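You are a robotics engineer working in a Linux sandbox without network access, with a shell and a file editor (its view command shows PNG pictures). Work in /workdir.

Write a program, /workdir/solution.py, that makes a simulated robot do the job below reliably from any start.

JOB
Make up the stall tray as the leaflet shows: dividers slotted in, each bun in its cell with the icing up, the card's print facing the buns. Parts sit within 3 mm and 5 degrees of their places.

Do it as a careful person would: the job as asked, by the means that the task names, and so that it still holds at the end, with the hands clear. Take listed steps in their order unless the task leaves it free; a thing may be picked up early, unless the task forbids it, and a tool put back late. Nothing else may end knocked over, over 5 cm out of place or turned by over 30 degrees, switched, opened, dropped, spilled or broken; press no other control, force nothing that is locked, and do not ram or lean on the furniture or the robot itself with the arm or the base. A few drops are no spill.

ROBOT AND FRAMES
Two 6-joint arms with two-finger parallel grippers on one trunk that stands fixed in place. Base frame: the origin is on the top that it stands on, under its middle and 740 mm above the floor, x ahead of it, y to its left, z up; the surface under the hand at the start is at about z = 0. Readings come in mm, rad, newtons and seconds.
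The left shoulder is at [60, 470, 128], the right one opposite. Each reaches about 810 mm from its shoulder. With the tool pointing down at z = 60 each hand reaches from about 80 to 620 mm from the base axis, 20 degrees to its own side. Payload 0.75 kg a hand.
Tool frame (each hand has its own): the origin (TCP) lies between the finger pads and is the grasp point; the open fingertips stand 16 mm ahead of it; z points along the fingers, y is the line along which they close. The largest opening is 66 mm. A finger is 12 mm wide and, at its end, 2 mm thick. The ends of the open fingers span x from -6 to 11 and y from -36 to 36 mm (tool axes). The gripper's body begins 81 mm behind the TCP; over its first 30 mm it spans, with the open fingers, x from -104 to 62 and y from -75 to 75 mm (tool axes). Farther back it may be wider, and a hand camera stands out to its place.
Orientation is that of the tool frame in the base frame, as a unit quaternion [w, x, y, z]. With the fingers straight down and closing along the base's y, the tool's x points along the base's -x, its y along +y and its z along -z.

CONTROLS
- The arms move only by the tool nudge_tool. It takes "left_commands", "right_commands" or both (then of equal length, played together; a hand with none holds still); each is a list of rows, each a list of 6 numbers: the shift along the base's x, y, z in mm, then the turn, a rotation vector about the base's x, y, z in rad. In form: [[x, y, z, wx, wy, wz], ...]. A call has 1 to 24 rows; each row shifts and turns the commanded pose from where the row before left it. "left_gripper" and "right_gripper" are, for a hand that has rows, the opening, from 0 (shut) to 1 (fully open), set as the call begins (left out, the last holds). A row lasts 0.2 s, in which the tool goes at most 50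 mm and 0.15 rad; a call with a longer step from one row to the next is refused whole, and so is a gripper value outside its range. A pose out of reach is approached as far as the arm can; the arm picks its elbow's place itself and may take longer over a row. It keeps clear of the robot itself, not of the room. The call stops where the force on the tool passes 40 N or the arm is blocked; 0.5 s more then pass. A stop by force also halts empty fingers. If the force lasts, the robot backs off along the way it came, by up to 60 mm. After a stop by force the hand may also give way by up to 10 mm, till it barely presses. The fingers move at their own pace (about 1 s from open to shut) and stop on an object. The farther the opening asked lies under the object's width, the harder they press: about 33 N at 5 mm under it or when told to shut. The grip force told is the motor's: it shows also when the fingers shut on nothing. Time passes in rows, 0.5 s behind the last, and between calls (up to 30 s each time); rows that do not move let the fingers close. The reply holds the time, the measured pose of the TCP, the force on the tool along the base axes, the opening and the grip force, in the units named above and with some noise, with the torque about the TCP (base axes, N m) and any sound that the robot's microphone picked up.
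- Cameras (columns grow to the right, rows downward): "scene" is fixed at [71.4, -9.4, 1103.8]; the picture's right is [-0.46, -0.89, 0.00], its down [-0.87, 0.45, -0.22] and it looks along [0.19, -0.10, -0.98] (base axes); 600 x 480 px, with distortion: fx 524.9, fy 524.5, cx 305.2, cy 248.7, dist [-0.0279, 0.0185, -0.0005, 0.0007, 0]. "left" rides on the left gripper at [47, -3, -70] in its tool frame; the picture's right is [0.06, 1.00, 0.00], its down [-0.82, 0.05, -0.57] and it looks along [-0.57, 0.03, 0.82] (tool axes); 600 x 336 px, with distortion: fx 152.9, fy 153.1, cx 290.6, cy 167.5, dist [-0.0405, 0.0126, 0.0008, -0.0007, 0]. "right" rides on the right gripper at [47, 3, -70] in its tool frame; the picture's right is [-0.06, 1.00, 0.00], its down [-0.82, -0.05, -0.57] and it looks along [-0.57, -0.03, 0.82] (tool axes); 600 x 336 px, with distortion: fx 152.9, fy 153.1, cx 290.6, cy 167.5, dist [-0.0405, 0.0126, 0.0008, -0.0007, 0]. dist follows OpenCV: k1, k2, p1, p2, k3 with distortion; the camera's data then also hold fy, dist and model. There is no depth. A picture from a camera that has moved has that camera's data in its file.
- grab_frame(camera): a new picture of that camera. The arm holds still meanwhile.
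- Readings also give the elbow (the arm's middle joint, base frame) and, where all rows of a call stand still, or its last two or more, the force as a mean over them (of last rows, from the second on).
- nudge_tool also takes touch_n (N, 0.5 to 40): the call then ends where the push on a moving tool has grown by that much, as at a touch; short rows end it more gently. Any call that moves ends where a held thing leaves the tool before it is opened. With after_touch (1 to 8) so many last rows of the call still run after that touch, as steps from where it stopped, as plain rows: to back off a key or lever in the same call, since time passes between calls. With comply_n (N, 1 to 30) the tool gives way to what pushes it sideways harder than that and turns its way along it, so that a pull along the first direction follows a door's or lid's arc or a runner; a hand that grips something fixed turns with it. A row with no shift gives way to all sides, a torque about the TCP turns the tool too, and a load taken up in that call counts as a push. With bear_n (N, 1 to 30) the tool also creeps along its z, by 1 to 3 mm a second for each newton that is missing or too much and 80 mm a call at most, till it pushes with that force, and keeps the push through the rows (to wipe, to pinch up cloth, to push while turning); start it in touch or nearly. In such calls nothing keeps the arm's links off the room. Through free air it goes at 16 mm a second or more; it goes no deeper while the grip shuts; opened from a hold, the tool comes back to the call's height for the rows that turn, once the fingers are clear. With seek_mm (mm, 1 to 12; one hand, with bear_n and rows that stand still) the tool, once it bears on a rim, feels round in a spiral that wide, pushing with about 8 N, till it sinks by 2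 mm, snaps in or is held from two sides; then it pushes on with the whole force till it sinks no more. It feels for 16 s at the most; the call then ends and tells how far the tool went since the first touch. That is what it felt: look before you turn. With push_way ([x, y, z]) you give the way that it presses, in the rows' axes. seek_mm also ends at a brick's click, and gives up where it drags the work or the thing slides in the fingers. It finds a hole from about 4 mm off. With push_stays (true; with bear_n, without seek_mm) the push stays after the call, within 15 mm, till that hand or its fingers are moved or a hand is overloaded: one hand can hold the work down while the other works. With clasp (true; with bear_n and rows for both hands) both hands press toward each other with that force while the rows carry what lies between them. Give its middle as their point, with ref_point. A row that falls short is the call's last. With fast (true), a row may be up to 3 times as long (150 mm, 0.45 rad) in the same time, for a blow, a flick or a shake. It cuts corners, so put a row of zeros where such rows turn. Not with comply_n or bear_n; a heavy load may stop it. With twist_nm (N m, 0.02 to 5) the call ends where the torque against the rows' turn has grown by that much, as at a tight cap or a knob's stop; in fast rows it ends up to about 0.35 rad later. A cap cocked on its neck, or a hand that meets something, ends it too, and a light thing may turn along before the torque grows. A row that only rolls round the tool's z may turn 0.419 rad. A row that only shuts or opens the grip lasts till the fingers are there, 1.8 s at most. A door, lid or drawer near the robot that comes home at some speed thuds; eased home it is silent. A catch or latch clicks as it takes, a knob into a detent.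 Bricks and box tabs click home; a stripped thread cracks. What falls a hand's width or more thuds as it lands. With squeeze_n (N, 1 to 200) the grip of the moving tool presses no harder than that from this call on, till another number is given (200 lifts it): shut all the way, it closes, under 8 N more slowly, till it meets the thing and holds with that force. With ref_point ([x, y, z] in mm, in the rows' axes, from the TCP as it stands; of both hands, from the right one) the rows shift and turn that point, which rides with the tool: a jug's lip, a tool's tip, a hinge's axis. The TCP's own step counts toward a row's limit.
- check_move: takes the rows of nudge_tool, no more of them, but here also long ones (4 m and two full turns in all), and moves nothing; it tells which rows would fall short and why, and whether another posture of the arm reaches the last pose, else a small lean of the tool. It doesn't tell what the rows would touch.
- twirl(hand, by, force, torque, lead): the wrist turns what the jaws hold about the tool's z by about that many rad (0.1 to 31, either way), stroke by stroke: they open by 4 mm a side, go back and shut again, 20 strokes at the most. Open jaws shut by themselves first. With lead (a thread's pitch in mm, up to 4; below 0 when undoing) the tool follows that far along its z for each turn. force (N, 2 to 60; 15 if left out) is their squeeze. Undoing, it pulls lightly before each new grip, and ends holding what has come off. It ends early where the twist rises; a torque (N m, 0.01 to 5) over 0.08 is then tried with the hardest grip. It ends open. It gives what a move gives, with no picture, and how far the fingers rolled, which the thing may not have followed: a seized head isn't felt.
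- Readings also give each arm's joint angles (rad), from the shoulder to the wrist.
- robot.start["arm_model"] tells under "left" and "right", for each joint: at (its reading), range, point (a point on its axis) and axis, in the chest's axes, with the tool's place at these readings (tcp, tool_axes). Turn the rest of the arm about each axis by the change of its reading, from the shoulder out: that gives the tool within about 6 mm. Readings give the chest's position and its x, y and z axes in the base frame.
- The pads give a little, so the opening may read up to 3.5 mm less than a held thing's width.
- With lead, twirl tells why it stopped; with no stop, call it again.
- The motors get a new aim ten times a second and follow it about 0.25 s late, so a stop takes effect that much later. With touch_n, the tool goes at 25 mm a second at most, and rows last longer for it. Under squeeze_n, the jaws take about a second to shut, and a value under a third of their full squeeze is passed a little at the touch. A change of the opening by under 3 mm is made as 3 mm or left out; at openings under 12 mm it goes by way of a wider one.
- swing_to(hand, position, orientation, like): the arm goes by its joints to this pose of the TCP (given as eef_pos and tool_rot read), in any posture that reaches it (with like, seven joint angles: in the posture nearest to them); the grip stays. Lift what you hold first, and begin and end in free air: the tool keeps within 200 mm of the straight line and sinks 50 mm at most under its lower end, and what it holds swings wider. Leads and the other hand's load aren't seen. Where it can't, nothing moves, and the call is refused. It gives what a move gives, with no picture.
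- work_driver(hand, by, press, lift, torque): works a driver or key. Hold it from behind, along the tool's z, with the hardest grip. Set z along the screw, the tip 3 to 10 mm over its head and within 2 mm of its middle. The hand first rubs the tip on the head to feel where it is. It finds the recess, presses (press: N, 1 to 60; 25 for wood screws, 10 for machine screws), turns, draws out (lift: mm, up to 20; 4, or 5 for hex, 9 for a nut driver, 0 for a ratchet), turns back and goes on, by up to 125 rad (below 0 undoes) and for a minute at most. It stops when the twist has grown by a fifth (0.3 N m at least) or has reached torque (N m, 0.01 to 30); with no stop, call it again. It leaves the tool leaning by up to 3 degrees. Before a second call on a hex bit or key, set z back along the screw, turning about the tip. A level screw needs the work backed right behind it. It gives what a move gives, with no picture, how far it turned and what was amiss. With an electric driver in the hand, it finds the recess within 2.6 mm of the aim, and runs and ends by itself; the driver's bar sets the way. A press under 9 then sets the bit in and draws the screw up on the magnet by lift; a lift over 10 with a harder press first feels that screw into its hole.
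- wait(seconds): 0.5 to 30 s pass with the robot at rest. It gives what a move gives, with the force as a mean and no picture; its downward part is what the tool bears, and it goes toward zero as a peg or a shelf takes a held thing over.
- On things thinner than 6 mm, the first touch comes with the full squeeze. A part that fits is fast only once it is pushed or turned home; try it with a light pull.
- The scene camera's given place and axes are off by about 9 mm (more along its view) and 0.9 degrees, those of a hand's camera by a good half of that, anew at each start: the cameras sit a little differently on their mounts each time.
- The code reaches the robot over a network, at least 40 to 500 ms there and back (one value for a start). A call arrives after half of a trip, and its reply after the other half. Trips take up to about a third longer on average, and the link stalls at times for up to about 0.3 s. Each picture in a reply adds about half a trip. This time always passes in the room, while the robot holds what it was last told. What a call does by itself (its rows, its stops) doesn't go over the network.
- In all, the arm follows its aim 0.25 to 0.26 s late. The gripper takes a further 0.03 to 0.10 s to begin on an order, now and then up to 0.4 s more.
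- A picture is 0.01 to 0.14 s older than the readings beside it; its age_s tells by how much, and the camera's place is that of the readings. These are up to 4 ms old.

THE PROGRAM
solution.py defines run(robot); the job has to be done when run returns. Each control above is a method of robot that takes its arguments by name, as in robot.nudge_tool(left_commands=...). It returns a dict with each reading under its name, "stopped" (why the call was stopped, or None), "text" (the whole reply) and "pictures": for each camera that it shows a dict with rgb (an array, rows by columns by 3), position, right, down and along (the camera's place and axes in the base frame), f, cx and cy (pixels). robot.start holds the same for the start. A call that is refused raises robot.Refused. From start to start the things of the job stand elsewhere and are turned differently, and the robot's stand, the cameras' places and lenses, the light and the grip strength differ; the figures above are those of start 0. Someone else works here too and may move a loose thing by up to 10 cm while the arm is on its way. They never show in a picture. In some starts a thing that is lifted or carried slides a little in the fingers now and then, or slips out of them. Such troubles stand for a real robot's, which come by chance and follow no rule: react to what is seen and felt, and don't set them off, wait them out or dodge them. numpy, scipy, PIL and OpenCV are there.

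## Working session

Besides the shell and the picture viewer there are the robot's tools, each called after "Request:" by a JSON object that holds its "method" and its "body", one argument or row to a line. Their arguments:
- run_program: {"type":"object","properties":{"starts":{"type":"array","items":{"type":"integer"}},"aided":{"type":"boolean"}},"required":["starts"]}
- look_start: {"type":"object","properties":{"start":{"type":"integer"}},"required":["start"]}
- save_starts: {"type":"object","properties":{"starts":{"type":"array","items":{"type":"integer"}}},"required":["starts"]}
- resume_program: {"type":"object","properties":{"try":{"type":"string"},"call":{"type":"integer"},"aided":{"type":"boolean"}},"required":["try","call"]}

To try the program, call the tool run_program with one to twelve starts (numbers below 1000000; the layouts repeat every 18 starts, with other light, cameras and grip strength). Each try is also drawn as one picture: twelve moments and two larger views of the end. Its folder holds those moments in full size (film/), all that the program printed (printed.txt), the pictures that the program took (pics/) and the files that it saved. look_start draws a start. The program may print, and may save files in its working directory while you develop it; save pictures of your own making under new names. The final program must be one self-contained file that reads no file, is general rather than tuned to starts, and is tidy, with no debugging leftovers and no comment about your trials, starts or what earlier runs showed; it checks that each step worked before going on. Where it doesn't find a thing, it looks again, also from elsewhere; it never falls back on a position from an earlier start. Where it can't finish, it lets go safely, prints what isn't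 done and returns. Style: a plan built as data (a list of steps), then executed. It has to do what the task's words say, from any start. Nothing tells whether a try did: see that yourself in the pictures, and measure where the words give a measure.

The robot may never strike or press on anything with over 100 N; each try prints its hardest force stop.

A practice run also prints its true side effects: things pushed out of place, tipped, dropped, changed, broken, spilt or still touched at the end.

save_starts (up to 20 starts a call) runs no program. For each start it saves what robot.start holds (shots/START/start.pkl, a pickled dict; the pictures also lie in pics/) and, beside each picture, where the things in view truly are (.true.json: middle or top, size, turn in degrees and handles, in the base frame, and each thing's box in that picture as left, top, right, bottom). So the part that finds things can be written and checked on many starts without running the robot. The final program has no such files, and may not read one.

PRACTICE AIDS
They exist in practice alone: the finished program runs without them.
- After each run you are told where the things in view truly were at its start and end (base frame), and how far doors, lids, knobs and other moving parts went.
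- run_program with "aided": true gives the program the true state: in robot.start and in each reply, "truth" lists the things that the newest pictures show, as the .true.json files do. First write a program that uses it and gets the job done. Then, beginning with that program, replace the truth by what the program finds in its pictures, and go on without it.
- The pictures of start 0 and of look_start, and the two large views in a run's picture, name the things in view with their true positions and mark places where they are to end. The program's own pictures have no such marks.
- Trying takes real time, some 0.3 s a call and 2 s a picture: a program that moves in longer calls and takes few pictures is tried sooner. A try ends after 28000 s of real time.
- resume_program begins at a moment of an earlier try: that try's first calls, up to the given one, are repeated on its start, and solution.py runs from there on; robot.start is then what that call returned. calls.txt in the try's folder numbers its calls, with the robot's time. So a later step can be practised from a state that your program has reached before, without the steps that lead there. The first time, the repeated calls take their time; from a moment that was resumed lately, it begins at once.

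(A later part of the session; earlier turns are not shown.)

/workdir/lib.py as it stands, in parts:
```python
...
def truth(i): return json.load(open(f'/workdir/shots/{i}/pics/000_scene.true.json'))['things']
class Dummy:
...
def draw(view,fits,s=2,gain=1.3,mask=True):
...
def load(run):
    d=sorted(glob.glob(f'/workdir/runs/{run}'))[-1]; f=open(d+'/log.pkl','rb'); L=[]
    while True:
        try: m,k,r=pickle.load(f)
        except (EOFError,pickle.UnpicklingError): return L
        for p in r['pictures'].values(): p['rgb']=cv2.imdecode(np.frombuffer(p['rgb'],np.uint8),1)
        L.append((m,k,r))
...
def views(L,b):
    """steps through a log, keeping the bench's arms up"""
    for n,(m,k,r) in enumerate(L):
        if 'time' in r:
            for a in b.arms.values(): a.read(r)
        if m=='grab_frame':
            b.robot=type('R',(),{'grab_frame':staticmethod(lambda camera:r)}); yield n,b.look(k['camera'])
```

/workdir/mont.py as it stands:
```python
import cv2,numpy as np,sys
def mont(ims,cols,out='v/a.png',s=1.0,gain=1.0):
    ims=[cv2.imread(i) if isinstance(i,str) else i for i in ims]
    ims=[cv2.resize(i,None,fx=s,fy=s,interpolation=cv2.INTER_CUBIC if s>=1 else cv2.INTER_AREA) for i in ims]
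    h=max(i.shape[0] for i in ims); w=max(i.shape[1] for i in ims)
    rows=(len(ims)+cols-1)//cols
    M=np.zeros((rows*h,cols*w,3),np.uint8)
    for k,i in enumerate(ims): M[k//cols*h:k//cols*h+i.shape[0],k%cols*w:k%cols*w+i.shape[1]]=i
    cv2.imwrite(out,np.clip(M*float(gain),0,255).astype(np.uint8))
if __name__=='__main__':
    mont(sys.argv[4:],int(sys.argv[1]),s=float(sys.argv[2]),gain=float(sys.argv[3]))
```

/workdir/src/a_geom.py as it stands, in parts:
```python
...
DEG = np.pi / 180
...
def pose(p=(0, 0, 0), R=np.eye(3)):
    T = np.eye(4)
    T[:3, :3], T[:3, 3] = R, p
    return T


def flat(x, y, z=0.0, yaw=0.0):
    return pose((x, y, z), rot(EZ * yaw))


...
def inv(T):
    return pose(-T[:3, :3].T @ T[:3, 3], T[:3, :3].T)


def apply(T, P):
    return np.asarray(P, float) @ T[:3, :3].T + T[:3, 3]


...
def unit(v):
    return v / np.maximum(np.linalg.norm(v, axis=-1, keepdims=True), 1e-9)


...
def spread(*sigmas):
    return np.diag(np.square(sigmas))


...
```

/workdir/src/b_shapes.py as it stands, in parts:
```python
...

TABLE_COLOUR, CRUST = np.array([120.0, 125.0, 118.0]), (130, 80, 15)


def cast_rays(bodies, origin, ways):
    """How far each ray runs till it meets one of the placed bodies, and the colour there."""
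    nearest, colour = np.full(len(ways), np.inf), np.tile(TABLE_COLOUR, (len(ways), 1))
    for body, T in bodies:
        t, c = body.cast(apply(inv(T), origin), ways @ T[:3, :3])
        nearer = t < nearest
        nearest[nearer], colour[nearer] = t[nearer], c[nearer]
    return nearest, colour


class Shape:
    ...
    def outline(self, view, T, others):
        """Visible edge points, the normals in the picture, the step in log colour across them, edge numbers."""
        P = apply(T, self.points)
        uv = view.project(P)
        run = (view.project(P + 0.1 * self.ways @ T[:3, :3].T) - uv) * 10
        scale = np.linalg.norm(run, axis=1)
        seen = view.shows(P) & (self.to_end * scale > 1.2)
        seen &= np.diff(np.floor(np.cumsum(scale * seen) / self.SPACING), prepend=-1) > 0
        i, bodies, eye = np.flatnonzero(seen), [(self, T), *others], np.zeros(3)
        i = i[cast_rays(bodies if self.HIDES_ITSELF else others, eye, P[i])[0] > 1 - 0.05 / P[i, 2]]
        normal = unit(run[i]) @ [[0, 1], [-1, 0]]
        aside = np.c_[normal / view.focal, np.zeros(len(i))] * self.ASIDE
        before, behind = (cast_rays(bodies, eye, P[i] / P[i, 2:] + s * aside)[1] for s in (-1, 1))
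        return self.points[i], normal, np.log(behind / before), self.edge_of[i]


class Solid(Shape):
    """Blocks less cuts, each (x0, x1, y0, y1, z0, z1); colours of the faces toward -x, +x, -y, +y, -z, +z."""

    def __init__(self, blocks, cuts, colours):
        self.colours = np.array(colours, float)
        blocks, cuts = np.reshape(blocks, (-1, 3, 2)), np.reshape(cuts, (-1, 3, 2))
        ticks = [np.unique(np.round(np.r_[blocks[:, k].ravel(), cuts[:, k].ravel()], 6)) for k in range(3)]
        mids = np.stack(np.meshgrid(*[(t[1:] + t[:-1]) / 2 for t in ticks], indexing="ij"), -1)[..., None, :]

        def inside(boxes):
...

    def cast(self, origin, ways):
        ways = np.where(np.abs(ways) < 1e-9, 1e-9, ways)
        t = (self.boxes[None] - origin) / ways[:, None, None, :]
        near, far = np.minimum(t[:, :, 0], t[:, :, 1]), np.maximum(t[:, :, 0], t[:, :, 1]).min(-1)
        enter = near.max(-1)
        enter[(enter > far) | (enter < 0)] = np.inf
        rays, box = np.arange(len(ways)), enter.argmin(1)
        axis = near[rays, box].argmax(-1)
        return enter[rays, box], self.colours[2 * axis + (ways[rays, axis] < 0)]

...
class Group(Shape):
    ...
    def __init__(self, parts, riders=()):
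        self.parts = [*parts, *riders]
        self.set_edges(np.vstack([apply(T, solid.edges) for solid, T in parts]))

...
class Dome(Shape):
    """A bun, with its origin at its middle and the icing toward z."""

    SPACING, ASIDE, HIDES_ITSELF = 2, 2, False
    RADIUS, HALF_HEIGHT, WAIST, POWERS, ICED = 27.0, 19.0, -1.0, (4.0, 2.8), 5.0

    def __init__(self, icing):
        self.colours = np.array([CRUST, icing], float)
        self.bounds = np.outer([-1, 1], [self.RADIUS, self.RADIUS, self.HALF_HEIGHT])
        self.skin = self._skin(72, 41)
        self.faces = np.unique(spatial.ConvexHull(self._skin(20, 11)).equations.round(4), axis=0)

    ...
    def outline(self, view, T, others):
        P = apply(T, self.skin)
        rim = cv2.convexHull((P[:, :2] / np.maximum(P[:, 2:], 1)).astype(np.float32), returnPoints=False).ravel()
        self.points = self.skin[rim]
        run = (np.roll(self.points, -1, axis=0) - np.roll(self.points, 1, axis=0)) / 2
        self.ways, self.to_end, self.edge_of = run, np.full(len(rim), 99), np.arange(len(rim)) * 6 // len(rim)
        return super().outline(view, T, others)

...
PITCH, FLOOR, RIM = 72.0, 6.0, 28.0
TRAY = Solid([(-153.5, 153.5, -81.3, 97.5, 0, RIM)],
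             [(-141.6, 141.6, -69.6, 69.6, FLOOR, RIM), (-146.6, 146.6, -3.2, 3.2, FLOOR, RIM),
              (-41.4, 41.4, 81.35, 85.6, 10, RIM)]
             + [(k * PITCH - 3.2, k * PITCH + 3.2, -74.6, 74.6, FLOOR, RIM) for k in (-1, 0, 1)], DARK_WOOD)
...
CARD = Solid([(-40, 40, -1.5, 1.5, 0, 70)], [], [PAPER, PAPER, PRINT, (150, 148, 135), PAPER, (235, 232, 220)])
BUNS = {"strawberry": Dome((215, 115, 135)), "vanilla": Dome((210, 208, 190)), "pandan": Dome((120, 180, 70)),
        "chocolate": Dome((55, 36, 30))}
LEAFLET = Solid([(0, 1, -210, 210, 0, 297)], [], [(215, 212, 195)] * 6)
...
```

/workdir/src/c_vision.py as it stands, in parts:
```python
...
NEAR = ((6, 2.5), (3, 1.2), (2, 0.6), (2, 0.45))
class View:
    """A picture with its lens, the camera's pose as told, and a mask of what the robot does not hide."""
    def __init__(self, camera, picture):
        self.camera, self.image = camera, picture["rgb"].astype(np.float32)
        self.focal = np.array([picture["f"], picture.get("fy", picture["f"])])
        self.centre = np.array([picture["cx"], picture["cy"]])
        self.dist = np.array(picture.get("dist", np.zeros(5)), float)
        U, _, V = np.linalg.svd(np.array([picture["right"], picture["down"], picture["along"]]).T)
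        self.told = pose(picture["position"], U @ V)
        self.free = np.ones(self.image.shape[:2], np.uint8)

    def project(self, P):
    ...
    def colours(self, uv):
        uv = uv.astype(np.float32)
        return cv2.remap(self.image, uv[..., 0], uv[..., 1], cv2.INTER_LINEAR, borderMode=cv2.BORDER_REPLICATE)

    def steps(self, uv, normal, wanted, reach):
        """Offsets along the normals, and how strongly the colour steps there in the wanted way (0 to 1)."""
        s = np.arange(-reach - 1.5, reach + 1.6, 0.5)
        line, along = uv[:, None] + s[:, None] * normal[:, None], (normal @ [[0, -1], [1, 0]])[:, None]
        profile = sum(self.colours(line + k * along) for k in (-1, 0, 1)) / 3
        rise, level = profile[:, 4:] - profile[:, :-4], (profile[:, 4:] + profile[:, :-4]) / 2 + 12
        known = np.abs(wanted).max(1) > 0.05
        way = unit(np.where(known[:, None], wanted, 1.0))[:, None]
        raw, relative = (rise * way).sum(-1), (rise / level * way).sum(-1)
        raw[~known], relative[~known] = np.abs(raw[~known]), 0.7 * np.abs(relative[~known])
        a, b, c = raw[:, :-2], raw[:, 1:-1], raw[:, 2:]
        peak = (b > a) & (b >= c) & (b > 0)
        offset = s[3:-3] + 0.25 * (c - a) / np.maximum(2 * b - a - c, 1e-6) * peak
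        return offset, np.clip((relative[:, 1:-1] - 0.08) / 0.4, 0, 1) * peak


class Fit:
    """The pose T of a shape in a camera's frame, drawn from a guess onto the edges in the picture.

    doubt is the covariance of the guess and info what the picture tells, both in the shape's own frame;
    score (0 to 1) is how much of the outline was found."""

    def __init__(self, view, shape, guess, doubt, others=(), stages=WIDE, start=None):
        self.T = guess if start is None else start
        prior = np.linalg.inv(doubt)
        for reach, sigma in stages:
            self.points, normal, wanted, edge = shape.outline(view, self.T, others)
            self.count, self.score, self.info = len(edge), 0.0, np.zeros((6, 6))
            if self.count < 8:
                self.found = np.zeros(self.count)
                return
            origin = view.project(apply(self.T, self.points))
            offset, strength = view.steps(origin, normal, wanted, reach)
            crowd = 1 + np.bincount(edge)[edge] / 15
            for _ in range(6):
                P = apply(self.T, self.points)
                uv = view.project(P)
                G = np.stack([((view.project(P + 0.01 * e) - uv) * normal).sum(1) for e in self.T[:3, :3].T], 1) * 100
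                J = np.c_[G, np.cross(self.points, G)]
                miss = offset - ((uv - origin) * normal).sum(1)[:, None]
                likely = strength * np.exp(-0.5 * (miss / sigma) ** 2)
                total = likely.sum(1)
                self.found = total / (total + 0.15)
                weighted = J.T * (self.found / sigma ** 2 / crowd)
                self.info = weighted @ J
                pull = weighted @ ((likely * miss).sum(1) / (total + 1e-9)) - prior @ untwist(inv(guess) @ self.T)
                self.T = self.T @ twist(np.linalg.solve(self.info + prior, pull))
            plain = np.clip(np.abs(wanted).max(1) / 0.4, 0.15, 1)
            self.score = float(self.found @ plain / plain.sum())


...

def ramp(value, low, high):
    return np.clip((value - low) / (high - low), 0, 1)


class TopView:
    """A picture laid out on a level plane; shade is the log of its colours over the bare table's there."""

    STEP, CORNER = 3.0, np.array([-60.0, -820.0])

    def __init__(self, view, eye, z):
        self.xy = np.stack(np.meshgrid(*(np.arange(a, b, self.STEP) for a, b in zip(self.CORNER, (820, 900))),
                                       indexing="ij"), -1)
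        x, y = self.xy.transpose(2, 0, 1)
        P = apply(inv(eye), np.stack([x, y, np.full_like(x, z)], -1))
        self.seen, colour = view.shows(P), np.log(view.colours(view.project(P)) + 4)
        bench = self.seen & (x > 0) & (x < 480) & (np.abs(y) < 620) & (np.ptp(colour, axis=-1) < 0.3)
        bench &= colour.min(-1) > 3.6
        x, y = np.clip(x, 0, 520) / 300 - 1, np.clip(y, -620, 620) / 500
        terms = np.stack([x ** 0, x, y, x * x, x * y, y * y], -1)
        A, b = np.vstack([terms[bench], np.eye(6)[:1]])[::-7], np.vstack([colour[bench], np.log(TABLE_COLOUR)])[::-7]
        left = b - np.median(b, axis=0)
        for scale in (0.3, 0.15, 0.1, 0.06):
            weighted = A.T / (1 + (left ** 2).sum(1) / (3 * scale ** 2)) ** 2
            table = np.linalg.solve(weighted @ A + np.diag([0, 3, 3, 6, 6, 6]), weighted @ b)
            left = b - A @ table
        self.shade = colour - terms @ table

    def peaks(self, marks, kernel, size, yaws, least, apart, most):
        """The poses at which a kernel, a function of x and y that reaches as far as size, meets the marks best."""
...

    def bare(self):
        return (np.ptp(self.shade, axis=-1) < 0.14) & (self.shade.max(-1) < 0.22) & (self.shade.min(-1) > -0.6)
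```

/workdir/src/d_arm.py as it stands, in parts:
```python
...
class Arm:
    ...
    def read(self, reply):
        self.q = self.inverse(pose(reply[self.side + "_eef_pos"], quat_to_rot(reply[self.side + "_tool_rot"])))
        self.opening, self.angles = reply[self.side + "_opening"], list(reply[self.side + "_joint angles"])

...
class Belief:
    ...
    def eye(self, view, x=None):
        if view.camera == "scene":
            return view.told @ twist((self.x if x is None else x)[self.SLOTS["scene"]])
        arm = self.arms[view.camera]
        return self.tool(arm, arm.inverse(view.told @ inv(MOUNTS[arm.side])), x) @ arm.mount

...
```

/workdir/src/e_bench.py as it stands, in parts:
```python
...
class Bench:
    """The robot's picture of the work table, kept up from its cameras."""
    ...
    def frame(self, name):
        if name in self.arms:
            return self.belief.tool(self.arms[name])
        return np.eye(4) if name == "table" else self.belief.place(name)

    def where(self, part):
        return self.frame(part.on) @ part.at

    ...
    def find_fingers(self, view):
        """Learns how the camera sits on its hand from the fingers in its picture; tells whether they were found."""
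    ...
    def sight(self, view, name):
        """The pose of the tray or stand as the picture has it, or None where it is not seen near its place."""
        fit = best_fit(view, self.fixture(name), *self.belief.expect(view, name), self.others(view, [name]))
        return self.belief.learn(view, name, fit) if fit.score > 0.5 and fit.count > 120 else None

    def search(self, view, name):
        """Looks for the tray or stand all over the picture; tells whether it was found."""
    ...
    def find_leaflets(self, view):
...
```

```bash
cd /workdir; cat > t19.py <<'E'
from lib import *
import collections
# survey views with calibrated beliefs -> cached for bun work
out=[]
for i in range(12):
    L=load(f'008_start{i}'); b=Bench(Dummy(L[0][2])); vs=[]
    for k,(n,v) in enumerate(views(L,b)):
        if k in(1,2,4): continue
        if k: b.find_fingers(v)
        for nm in('tray','stand'):
            b.sight(v,nm) if nm in b.found else b.search(v,nm)
        vs.append(v)
    b.find_leaflets(vs[0])
    out.append((i,vs,[b.belief.eye(v) for v in vs],b.leaflets,{n:b.frame(n) for n in b.found}))
pickle.dump([(i,[v.__dict__ for v in vs],*r) for i,vs,*r in out],open('surv.pkl','wb'))
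S=collections.defaultdict(list)
for i,vs,eyes,lf,fx in out:
    th={t['name']:t for t in truth(i)}; tr=th['wooden stall tray']; off=fx['tray']@inv(flat(*tr['centre'][:2],0,tr['yaw']*DEG)@flat(0,-8))
    for v,E in zip(vs[:2],eyes):
        tv=TopView(v,E,32)
        for t in truth(i):
            if 'bun' in t['name'].split():
                p=apply(off,t['centre']); m=(np.linalg.norm(tv.xy-p[:2],axis=-1)<12)&tv.seen
                if m.sum()>30: S[t['name'].split()[0],v.camera[0]].append(np.median(tv.shade[m],0))
for k in sorted(S):
    s=np.array(S[k]); c=np.c_[s.mean(1),s[:,0]-s[:,1],s[:,1]-s[:,2]]
    print(k,len(s),np.percentile(c,[0,10,50,90,100],axis=0).T.round(2).tolist())
E
python3 t19.py
```

```text
('chocolate', 'r') 9 [[-1.18, -1.06, -0.78, -0.45, -0.45], [0.19, 0.2, 0.29, 0.43, 0.52], [0.01, 0.01, 0.08, 0.19, 0.27]]
('chocolate', 's') 21 [[-1.22, -1.06, -0.89, -0.69, -0.44], [0.18, 0.26, 0.39, 0.44, 0.5], [0.0, 0.03, 0.1, 0.22, 0.25]]
('pandan', 'r') 18 [[-0.35, -0.32, -0.01, 0.09, 0.12], [-0.28, -0.27, -0.24, -0.2, -0.19], [0.54, 0.57, 0.76, 0.85, 0.85]]
('pandan', 's') 23 [[-1.21, -0.13, -0.03, 0.02, 0.04], [-0.28, -0.28, -0.27, -0.25, -0.04], [0.02, 0.74, 0.81, 0.84, 0.85]]
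('strawberry', 'r') 16 [[0.19, 0.28, 0.31, 0.35, 0.37], [0.44, 0.47, 0.53, 0.56, 0.56], [-0.23, -0.23, -0.21, -0.2, -0.18]]
('strawberry', 's') 23 [[0.22, 0.25, 0.31, 0.38, 0.43], [0.47, 0.53, 0.56, 0.58, 0.59], [-0.23, -0.23, -0.22, -0.21, -0.19]]
('vanilla', 'r') 12 [[0.39, 0.49, 0.55, 0.59, 0.61], [0.05, 0.06, 0.06, 0.07, 0.08], [0.01, 0.02, 0.03, 0.04, 0.04]]
('vanilla', 's') 22 [[-0.47, 0.48, 0.56, 0.61, 0.63], [-0.0, 0.05, 0.06, 0.06, 0.07], [-0.19, 0.02, 0.03, 0.04, 0.05]]
```

```bash
cd /workdir; python3 - <<'E'
import re
p='src/b_shapes.py'; s=open(p).read()
s=s.replace("(-41.4, 41.4, 81.35, 85.6, 10, RIM)]","(-41.4, 41.4, 81.35, 85.6, FLOOR, RIM)]")
s=s.replace('''BUNS = {"strawberry": Dome((215, 115, 135)), "vanilla": Dome((210, 208, 190)), "pandan": Dome((120, 180, 70)),
        "chocolate": Dome((55, 36, 30))}''','''BUNS = {"strawberry bun": Dome((222, 133, 156)), "vanilla bun": Dome((222, 217, 199)),
        "pandan bun": Dome((125, 168, 71)), "chocolate bun": Dome((65, 46, 39))}''')
open(p,'w').write(s)
p='src/c_vision.py'; s=open(p).read()
s=s.replace('''    def bare(self):''','''    def buns(self, shape):
        """Poses of round patches of a bun's icing and crust."""
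        def kernel(x, y):
            return np.select([np.hypot(x, y) < r for r in (21, 30, 39)], [1.0, 0.0, -0.35], 0)
        icing, crust = (np.all(np.abs(tint(self.shade - np.log((colour + 4) / (TABLE_COLOUR + 4)))) < slack, axis=-1)
                        for colour, slack in zip(shape.colours[::-1], (shape.slack, (0.8, 0.25, 0.7))))
        return self.peaks(icing + 0.5 * crust, kernel, 39, [0.0], 0.4, 45, 6)

    def bare(self):''')
s=s.replace('''class TopView:''','''def tint(shade):
    """Brightness, red over green and green over blue, of log colours."""
    return shade @ np.array([[1 / 3, 1, 0], [1 / 3, -1, 1], [1 / 3, 0, -1]])


class TopView:''')
open(p,'w').write(s)
p='src/b_shapes.py'; s=open(p).read()
s=s.replace('''    def __init__(self, icing):
        self.colours = np.array([CRUST, icing], float)
''','''    def __init__(self, icing, light):
        self.colours, self.slack = np.array([CRUST, icing], float), (light, 0.19, 0.27)
''')
s=s.replace('''Dome((222, 133, 156))''','Dome((222, 133, 156), 0.5)').replace('Dome((222, 217, 199))','Dome((222, 217, 199), 0.3)').replace('Dome((125, 168, 71))','Dome((125, 168, 71), 0.6)').replace('Dome((65, 46, 39))','Dome((65, 46, 39), 0.55)')
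s=s.replace('"""A bun, with its origin at its middle and the icing toward z."""','"""A bun, with its origin at its middle and the icing toward z; slack is how far the icing\'s tint may be off."""')
open(p,'w').write(s)
E
cat > t20.py <<'E'
from lib import *
D=pickle.load(open('surv.pkl','rb')); ims=[]
for i,vs,eyes,lf,fx in D:
    th={t['name']:t for t in truth(i)}; tr=th['wooden stall tray']; off=fx['tray']@inv(flat(*tr['centre'][:2],0,tr['yaw']*DEG)@flat(0,-8))
    B=[(t['name'],apply(off,t['centre'])) for t in truth(i) if 'bun' in t['name'].split()]
    for d,E in list(zip(vs,eyes))[:2]:
        v=View.__new__(View); v.__dict__=d; tv=TopView(v,E,28); good=[]; bad=[]; fits=[]; t=time.time()
        oth=[(LEAFLET,inv(E)@T) for T in lf]+[(TRAY,inv(E)@fx['tray'])]
        for nm,sh in BUNS.items():
            for T in tv.buns(sh):
                f=Fit(v,sh,inv(E)@T@flat(0,0,19),spread(8,8,2,.001,.001,.001),oth,NEAR); p=(E@f.T)[:3,3]
                e=min((np.linalg.norm((p-q)[:2]) for n,q in B if n==nm),default=99)
                if f.count>=8: (good if e<15 else bad).append('%s%.2f/%d'%(nm[0],f.score,f.count)+('(%.0f)'%e if e<15 else '@%d,%d'%tuple(p[:2]))); fits.append(f)
        print(i,v.camera[0],len(good),*good,'| BAD',*[b for b in bad if float(b[1:5])>.35],'%.1fs'%(time.time()-t))
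        if v.camera=='right' and i<6: ims.append(draw(v,fits,1.3))
mont(ims,2)
E
python3 t20.py
```

```text
0 s 7 s0.68/41(5) s0.42/40(2) v0.65/39(5) p0.78/40(3) p0.80/42(3) c0.64/40(2) c0.57/41(4) | BAD 0.2s
0 r 6 s0.56/42(2) s0.79/52(5) v0.69/45(3) p0.80/49(2) p0.71/68(4) c0.71/60(7) | BAD c0.36/24@525,192 c0.39/22@417,5 0.2s
1 s 7 s0.57/39(3) s0.67/39(4) v0.58/42(3) v0.64/39(3) p0.77/39(2) p0.76/40(1) c0.71/40(1) | BAD 0.2s
1 r 4 s0.73/55(1) s0.59/40(3) p0.69/51(2) c0.80/61(3) | BAD v0.36/21@451,468 v0.47/9@544,140 c0.40/20@452,54 c0.56/21@489,-39 0.2s
2 s 7 s0.71/27(4) s0.66/29(5) v0.68/33(5) p0.81/28(4) p0.81/30(4) c0.85/28(4) c0.79/29(4) | BAD c0.40/21@350,-95 0.2s
2 r 6 s0.61/33(3) s0.55/30(4) v0.68/75(4) p0.79/76(3) p0.76/55(2) c0.69/36(2) | BAD c0.52/16@460,208 c0.39/14@354,175 0.2s
3 s 8 s0.53/44(4) s0.47/43(4) v0.59/43(3) v0.60/42(4) p0.74/42(4) p0.75/44(3) c0.70/46(3) c0.69/43(3) | BAD c0.36/39@538,380 0.2s
3 r 4 s0.54/41(2) s0.53/54(0) p0.76/55(1) c0.73/83(0) | BAD v0.63/8@537,203 v0.57/11@439,582 c0.43/18@432,146 c0.41/19@350,139 0.2s
4 s 8 s0.65/41(3) s0.60/40(3) v0.75/40(2) v0.71/40(2) p0.80/42(2) p0.73/39(3) c0.54/41(1) c0.76/41(3) | BAD 0.2s
4 r 5 s0.67/53(3) s0.57/34(3) v0.80/49(5) p0.77/48(4) c0.66/44(2) | BAD c0.36/24@390,352 c0.36/16@458,259 c0.42/19@396,142 0.2s
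5 s 8 s0.65/37(5) s0.60/37(6) v0.59/38(4) v0.72/36(6) p0.78/36(7) p0.75/38(3) c0.62/37(3) c0.63/38(6) | BAD 0.2s
5 r 6 s0.57/64(3) v0.78/51(5) v0.71/50(4) p0.78/74(5) p0.77/33(1) c0.74/32(2) | BAD v0.38/20@456,515 c0.42/21@575,241 c0.40/22@525,322 c0.54/21@388,-30 c0.42/20@367,66 0.2s
6 s 6 s0.62/29(5) s0.60/28(8) v0.67/30(6) p0.79/31(6) p0.81/31(4) c0.75/31(5) | BAD v0.36/8@567,11 v0.47/10@697,9 v0.40/33@781,503 c0.42/31@516,117 0.2s
6 r 4 s0.55/55(5) v0.68/59(8) v0.74/56(3) p0.76/68(1) | BAD c0.39/30@431,-167 0.2s
7 s 8 s0.66/39(5) s0.39/40(3) v0.49/40(4) v0.68/38(4) p0.78/39(2) p0.78/42(5) c0.69/38(2) c0.54/40(3) | BAD 0.2s
7 r 4 s0.70/61(4) p0.67/41(1) p0.71/70(5) c0.72/47(2) | BAD v0.37/21@457,543 c0.39/26@485,-79 c0.45/19@429,133 0.2s
8 s 3 s0.63/46(2) v0.70/45(3) c0.84/40(2) | BAD v0.37/30@391,578 c0.36/28@380,182 c0.41/23@403,75 0.1s
8 r 4 s0.67/41(2) v0.66/72(4) p0.78/50(1) c0.77/59(3) | BAD c0.44/28@446,-152 c0.40/21@404,65 0.1s
9 s 8 s0.50/33(6) s0.51/32(7) v0.51/32(3) v0.48/32(4) p0.76/32(5) p0.78/33(1) c0.73/33(2) c0.80/33(2) | BAD v0.44/12@514,106 0.2s
9 r 5 s0.64/78(2) v0.65/53(2) p0.78/63(0) p0.72/55(2) c0.76/56(1) | BAD c0.43/21@368,56 0.2s
10 s 7 s0.66/33(4) s0.69/30(6) v0.50/36(3) v0.68/34(3) p0.82/33(4) p0.79/35(2) c0.69/36(4) | BAD 0.2s
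10 r 5 s0.68/59(2) v0.64/51(1) v0.75/83(2) p0.72/73(1) p0.70/87(2) | BAD v0.36/22@447,371 0.2s
11 s 5 s0.45/34(14) v0.44/33(9) p0.76/33(15) p0.75/33(12) c0.69/33(14) | BAD s0.45/33@175,-3 v0.63/34@474,-321 v0.37/17@574,223 c0.58/34@93,-260 0.2s
11 r 3 s0.66/63(3) v0.75/49(1) p0.57/23(1) | BAD v0.38/14@555,201 v0.38/20@451,559 c0.36/24@395,324 c0.37/19@441,120 c0.40/20@361,123 0.2s
```

View /workdir/v/a.png

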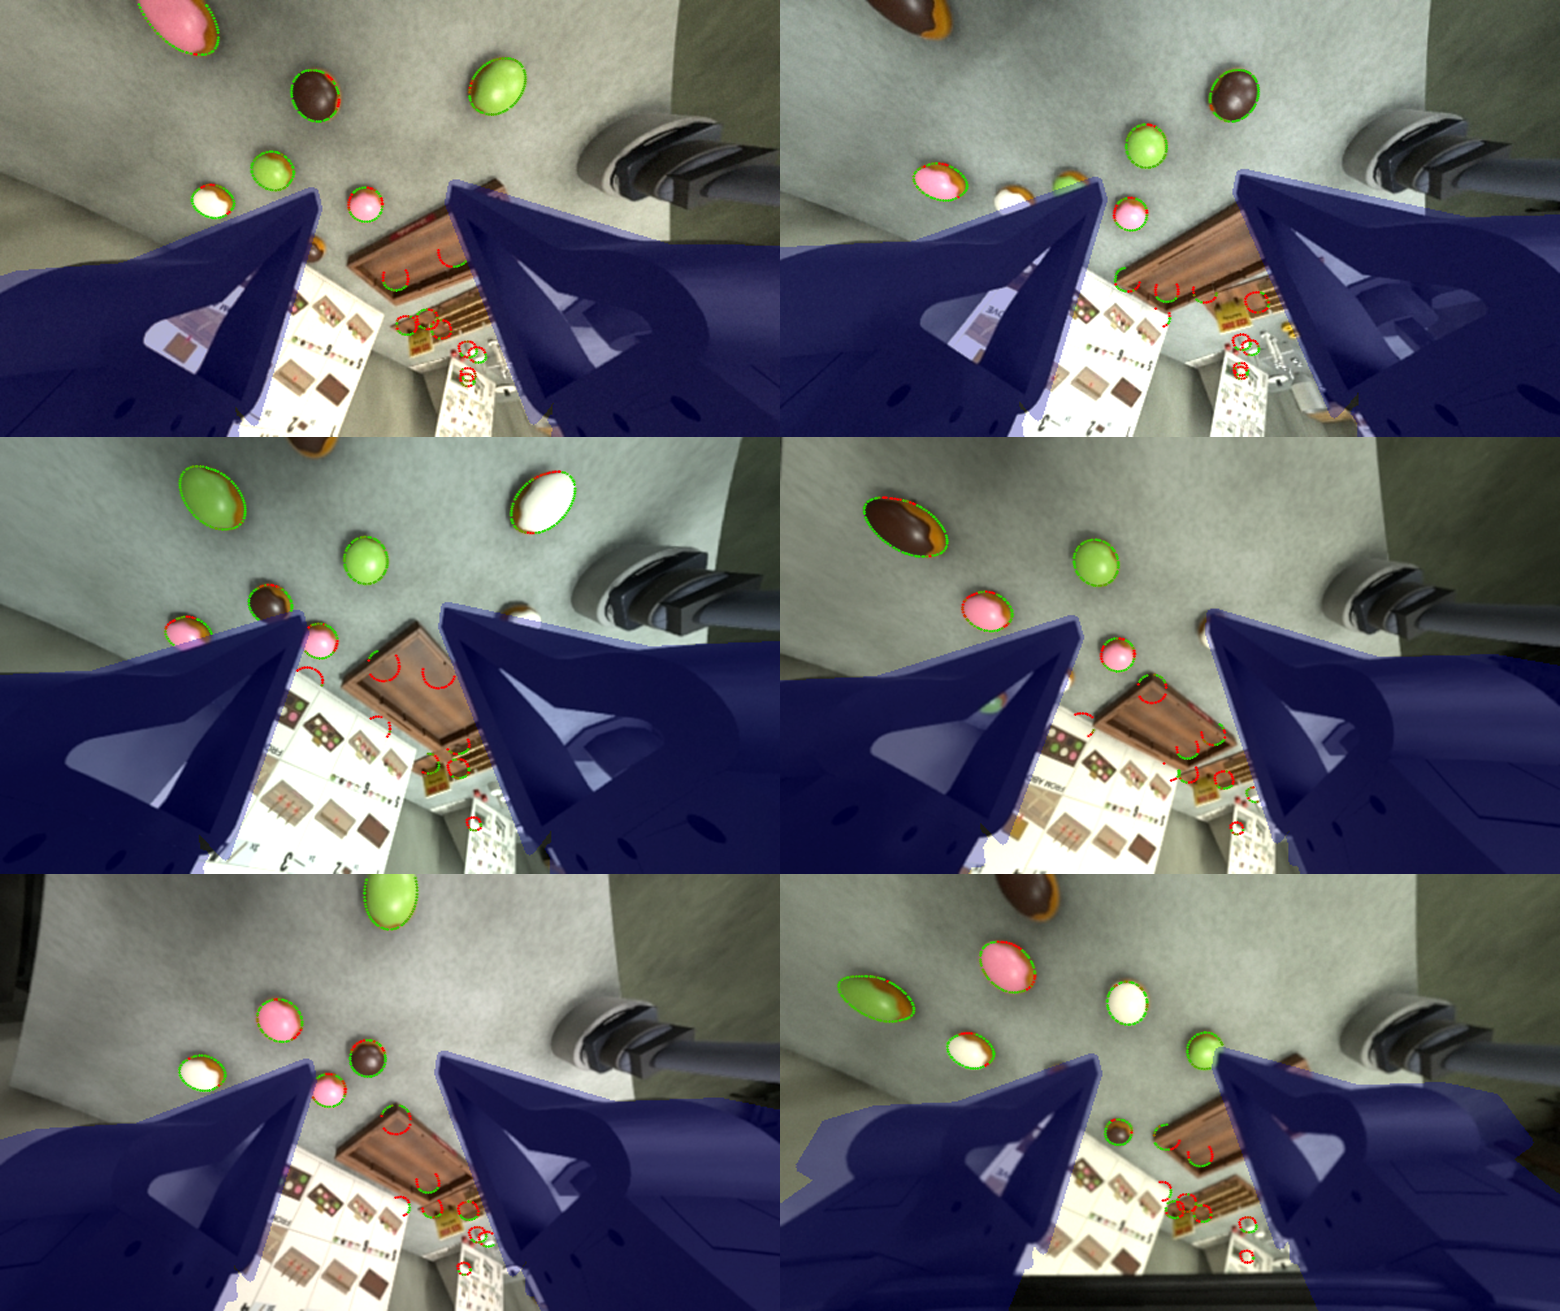

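```bash
cd /workdir; python3 - <<'E'
p='src/b_shapes.py'; s=open(p).read()
s=s.replace('''TABLE_COLOUR, CRUST = np.array([120.0, 125.0, 118.0]), (130, 80, 15)

''','''TABLE_COLOUR, CRUST = np.array([120.0, 125.0, 118.0]), (130, 80, 15)


def ramp(value, low, high):
    return np.clip((value - low) / (high - low), 0, 1)


def likeness(shade, colour, slack):
    """How well (0 to 1) log colours over the table's match a colour in brightness, red over green, green over blue."""
    off = (shade - np.log((colour + 4) / (TABLE_COLOUR + 4))) @ [[1 / 3, 1, 0], [1 / 3, -1, 1], [1 / 3, 0, -1]]
    return ramp(np.abs(off / slack).max(-1), 1.2, 0.8)

''')
s=s.replace('''        return self.points[i], normal, np.log(behind / before), self.edge_of[i]

''','''        return self.points[i], normal, np.log(behind / before), self.edge_of[i]

    def judge(self, view, profile, wanted):
        """The size of each step along colour profiles across the outline, and how like an edge it is (0 to 1)."""
        rise, level = profile[:, 5:-1] - profile[:, 1:-5], (profile[:, 5:-1] + profile[:, 1:-5]) / 2 + 12
        known = np.abs(wanted).max(1) > 0.05
        way = unit(np.where(known[:, None], wanted, 1.0))[:, None]
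        size, relative = (rise * way).sum(-1), (rise / level * way).sum(-1)
        size[~known], relative[~known] = np.abs(size[~known]), 0.7 * np.abs(relative[~known])
        return size, ramp(relative, 0.08, 0.48)

''')
s=s.replace('''    def cast(self, origin, ways):
        rate, height''','''    def marks(self, shade):
        """How much log colours over the table's look like the icing, and like the crust."""
        return likeness(shade, self.colours[1], self.slack), likeness(shade, self.colours[0], (1.3, 0.3, 0.7))

    def judge(self, view, profile, wanted):
        bun = np.maximum(*self.marks(np.log((profile + 4) / (view.table + 4))))
        size = np.linalg.norm(profile[:, 5:-1] - profile[:, 1:-5], axis=-1)
        return size, ramp(bun[:, 6:] - bun[:, :-6], 0.1, 0.8) * ramp(size, 6, 18)

    def cast(self, origin, ways):
        rate, height''')
s=s.replace("SPACING, ASIDE, HIDES_ITSELF = 2, 2, False","SPACING, ASIDE, HIDES_ITSELF = 2, 2, False")
open(p,'w').write(s)
p='src/c_vision.py'; s=open(p).read()
a=s.index("    def steps(self"); b=s.index("class Fit:")
s=s[:a]+'''    def steps(self, shape, uv, normal, wanted, reach):
        """Offsets along the normals, and how strongly the shape's edge shows there (0 to 1)."""
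        s = np.arange(-reach - 2, reach + 2.1, 0.5)
        line, along = uv[:, None] + s[:, None] * normal[:, None], (normal @ [[0, -1], [1, 0]])[:, None]
        size, strength = shape.judge(self, sum(self.colours(line + k * along) for k in (-1, 0, 1)) / 3, wanted)
        a, b, c = size[:, :-2], size[:, 1:-1], size[:, 2:]
        peak = (b > a) & (b >= c) & (b > 0)
        return s[4:-4] + 0.25 * (c - a) / np.maximum(2 * b - a - c, 1e-6) * peak, strength[:, 1:-1] * peak


'''+s[b:]
s=s.replace("view.steps(origin, normal, wanted, reach)","view.steps(shape, origin, normal, wanted, reach)")
a=s.index("def ramp("); b=s.index("class TopView:")
s=s[:a]+s[b:]
a=s.index("        icing, crust = (np.all"); b=s.index("        return self.peaks(icing")
s=s[:a]+"        icing, crust = shape.marks(self.shade)\n"+s[b:]
s=s.replace("        self.free = np.ones(self.image.shape[:2], np.uint8)","        self.free, self.table = np.ones(self.image.shape[:2], np.uint8), TABLE_COLOUR")
s=s.replace("        self.shade = colour - terms @ table","        self.shade, self.table = colour - terms @ table, np.exp(np.median(A @ table, axis=0)) - 4")
open(p,'w').write(s)
E
sed -i 's/tv=TopView(v,E,28);/tv=TopView(v,E,28); v.table=tv.table;/' t20.py; python3 t20.py
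```

```text
0 s 7 s0.56/41(4) s0.45/40(2) v0.58/39(4) p0.60/40(2) p0.56/42(5) c0.53/40(2) c0.36/41(4) | BAD v0.56/9@574,99 v0.44/11@573,8 v0.54/12@572,-129 0.2s
0 r 6 s0.54/42(2) s0.74/50(6) v0.59/45(4) p0.73/49(3) p0.72/68(3) c0.40/62(3) | BAD v0.36/20@470,536 v0.38/17@625,798 v0.39/18@585,706 c0.40/25@451,251 c0.38/22@417,5 0.2s
1 s 7 s0.46/39(3) s0.56/39(3) v0.31/42(4) v0.50/39(3) p0.61/39(3) p0.53/40(3) c0.46/40(2) | BAD 0.2s
1 r 4 s0.78/55(1) s0.55/40(2) p0.55/50(1) c0.59/62(3) | BAD v0.46/16@598,800 c0.39/20@452,54 c0.47/21@489,-39 0.2s
2 s 7 s0.63/27(4) s0.62/29(5) v0.58/33(5) p0.67/28(5) p0.72/30(5) c0.74/28(4) c0.69/29(4) | BAD v0.54/12@479,133 0.2s
2 r 6 s0.54/32(1) s0.60/27(4) v0.59/75(5) p0.62/76(3) p0.75/53(3) c0.54/36(2) | BAD c0.44/22@347,90 0.2s
3 s 8 s0.34/44(4) s0.47/43(4) v0.48/43(2) v0.32/42(7) p0.68/42(4) p0.47/44(4) c0.20/46(3) c0.47/43(1) | BAD 0.2s
3 r 4 s0.38/40(1) s0.60/53(2) p0.65/54(3) c0.54/80(1) | BAD v0.63/8@537,204 c0.43/18@431,145 0.2s
4 s 8 s0.58/41(3) s0.48/40(3) v0.41/40(2) v0.46/40(2) p0.58/42(2) p0.70/39(2) c0.50/41(2) c0.54/41(2) | BAD c0.39/42@476,369 0.2s
4 r 5 s0.53/53(3) s0.56/34(2) v0.54/49(5) p0.60/48(6) c0.56/44(2) | BAD v0.70/11@527,194 v0.39/20@452,631 c0.40/14@460,237 c0.41/19@395,143 0.2s
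5 s 8 s0.43/37(7) s0.49/37(5) v0.49/38(4) v0.34/36(11) p0.70/36(8) p0.55/38(2) c0.58/37(3) c0.44/38(7) | BAD 0.2s
5 r 6 s0.70/64(4) v0.50/51(5) v0.51/49(5) p0.73/74(5) p0.63/34(2) c0.50/32(2) | BAD v0.74/9@552,146 c0.45/21@388,-30 c0.41/20@366,66 0.2s
6 s 6 s0.47/29(5) s0.46/29(9) v0.38/30(7) p0.71/31(8) p0.51/31(5) c0.21/31(12) | BAD c0.40/31@516,117 0.2s
6 r 4 s0.50/53(1) v0.15/60(3) v0.32/56(4) p0.47/68(1) | BAD 0.2s
7 s 8 s0.46/39(4) s0.39/40(3) v0.49/40(4) v0.43/38(3) p0.54/39(4) p0.49/42(1) c0.51/38(2) c0.37/40(3) | BAD 0.2s
7 r 4 s0.61/61(4) p0.58/41(2) p0.53/69(6) c0.56/48(2) | BAD v0.58/16@564,-139 c0.38/19@428,133 0.2s
8 s 3 s0.62/46(2) v0.65/45(3) c0.74/40(2) | BAD c0.40/23@402,75 0.2s
8 r 4 s0.31/43(0) v0.50/73(2) p0.58/48(0) c0.41/61(2) | BAD c0.41/21@404,66 c0.40/10@324,145 0.2s
9 s 8 s0.44/33(6) s0.42/32(8) v0.51/32(3) v0.48/32(4) p0.49/32(10) p0.59/33(5) c0.49/33(3) c0.66/33(1) | BAD 0.2s
9 r 5 s0.72/78(2) v0.40/54(1) p0.75/63(0) p0.76/55(2) c0.59/56(0) | BAD v0.40/20@410,560 v0.40/16@547,810 v0.71/9@519,105 c0.46/21@368,56 0.2s
10 s 7 s0.52/33(4) s0.51/29(6) v0.50/36(3) v0.35/34(10) p0.64/33(3) p0.57/35(3) c0.26/36(11) | BAD c0.41/32@587,164 0.2s
10 r 5 s0.70/59(2) v0.49/51(1) v0.23/85(1) p0.42/72(4) p0.70/86(2) | BAD 0.2s
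11 s 4 s0.49/34(14) s0.43/33(13) v0.44/33(9) p0.46/33(14) | BAD v0.40/34@481,-329 v0.62/13@581,224 p0.41/33@427,-233 0.2s
11 r 3 s0.56/63(2) v0.49/49(1) p0.54/23(2) | BAD v0.45/13@555,203 c0.40/12@461,204 0.2s
```

```bash
cd /workdir; cat > t21.py <<'E'
from lib import *
D=pickle.load(open('surv.pkl','rb')); ims=[]
for i,vs,eyes,lf,fx in D:
    if i not in (0,3,6,10): continue
    th={t['name']:t for t in truth(i)}; tr=th['wooden stall tray']; off=fx['tray']@inv(flat(*tr['centre'][:2],0,tr['yaw']*DEG)@flat(0,-8))
    B=[(t['name'],apply(off,t['centre'])) for t in truth(i) if 'bun' in t['name'].split()]
    d,E=vs[1],eyes[1]; v=View.__new__(View); v.__dict__=d; v.table=TopView(v,E,28).table; k=0
    for nm,p in B:
        f=Fit(v,BUNS[nm],inv(E)@pose(p),spread(8,8,2,.001,.001,.001),(),NEAR)
        if f.count<40 or k>=4: continue
        k+=1; c=v.project(f.T[:3,3]).astype(int); im=draw(v,[f],6,1.0,False); im=cv2.copyMakeBorder(im,200,200,200,200,0)
        ims.append(im[c[1]*6:c[1]*6+400,c[0]*6:c[0]*6+400])
        if i==10 and nm[0] in 'vp' and k<4:
            pts,n,w,e=BUNS[nm].outline(v,f.T,()); uv=v.project(apply(f.T,pts))
            for j in range(0,len(uv),20):
                pr=v.colours((uv[j]+np.arange(-3,3.1)[:,None]*n[j])[None])[0]; print(nm,j,v.table.round(),pr.round().astype(int).tolist())
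mont(ims,4)
E
python3 t21.py
```

```text
vanilla bun 0 [130. 151. 150.] [[60, 69, 68], [62, 67, 64], [67, 66, 54], [78, 66, 42], [89, 70, 29], [100, 76, 22], [107, 81, 19]]
vanilla bun 20 [130. 151. 150.] [[87, 104, 102], [86, 102, 100], [94, 109, 105], [117, 132, 126], [148, 163, 154], [168, 183, 174], [173, 189, 180]]
vanilla bun 40 [130. 151. 150.] [[92, 108, 106], [91, 106, 105], [87, 102, 100], [91, 107, 103], [110, 126, 121], [133, 148, 142], [145, 160, 153]]
vanilla bun 60 [130. 151. 150.] [[57, 68, 67], [55, 65, 63], [56, 64, 61], [72, 79, 73], [100, 110, 103], [124, 136, 129], [136, 151, 144]]
vanilla bun 80 [130. 151. 150.] [[53, 63, 61], [54, 59, 56], [59, 58, 46], [67, 57, 34], [79, 62, 23], [91, 68, 17], [100, 74, 14]]
pandan bun 0 [130. 151. 150.] [[98, 97, 73], [104, 102, 61], [105, 115, 56], [101, 130, 59], [98, 143, 63], [97, 151, 66], [98, 154, 67]]
pandan bun 20 [130. 151. 150.] [[64, 76, 75], [64, 75, 71], [65, 77, 69], [68, 86, 67], [74, 99, 66], [77, 110, 61], [77, 114, 54]]
pandan bun 40 [130. 151. 150.] [[62, 74, 74], [62, 72, 73], [64, 74, 73], [63, 77, 72], [61, 78, 66], [59, 81, 58], [59, 88, 50]]
pandan bun 60 [130. 151. 150.] [[80, 88, 80], [84, 88, 67], [88, 94, 54], [91, 109, 51], [96, 129, 59], [97, 143, 66], [95, 148, 70]]
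pandan bun 0 [130. 151. 150.] [[77, 90, 90], [74, 86, 85], [74, 80, 78], [68, 69, 59], [67, 57, 35], [74, 57, 22], [90, 68, 20]]
pandan bun 20 [130. 151. 150.] [[81, 99, 96], [79, 101, 91], [83, 111, 86], [90, 125, 79], [95, 139, 73], [99, 149, 68], [102, 155, 66]]
pandan bun 40 [130. 151. 150.] [[94, 111, 109], [90, 110, 103], [85, 111, 91], [83, 117, 79], [81, 122, 66], [82, 129, 59], [83, 131, 53]]
pandan bun 60 [130. 151. 150.] [[67, 80, 80], [66, 75, 73], [69, 72, 61], [82, 76, 50], [95, 78, 40], [94, 74, 25], [90, 73, 18]]
pandan bun 80 [130. 151. 150.] [[81, 95, 96], [77, 89, 88], [73, 80, 75], [68, 66, 50], [71, 59, 30], [82, 62, 19], [94, 70, 16]]
```

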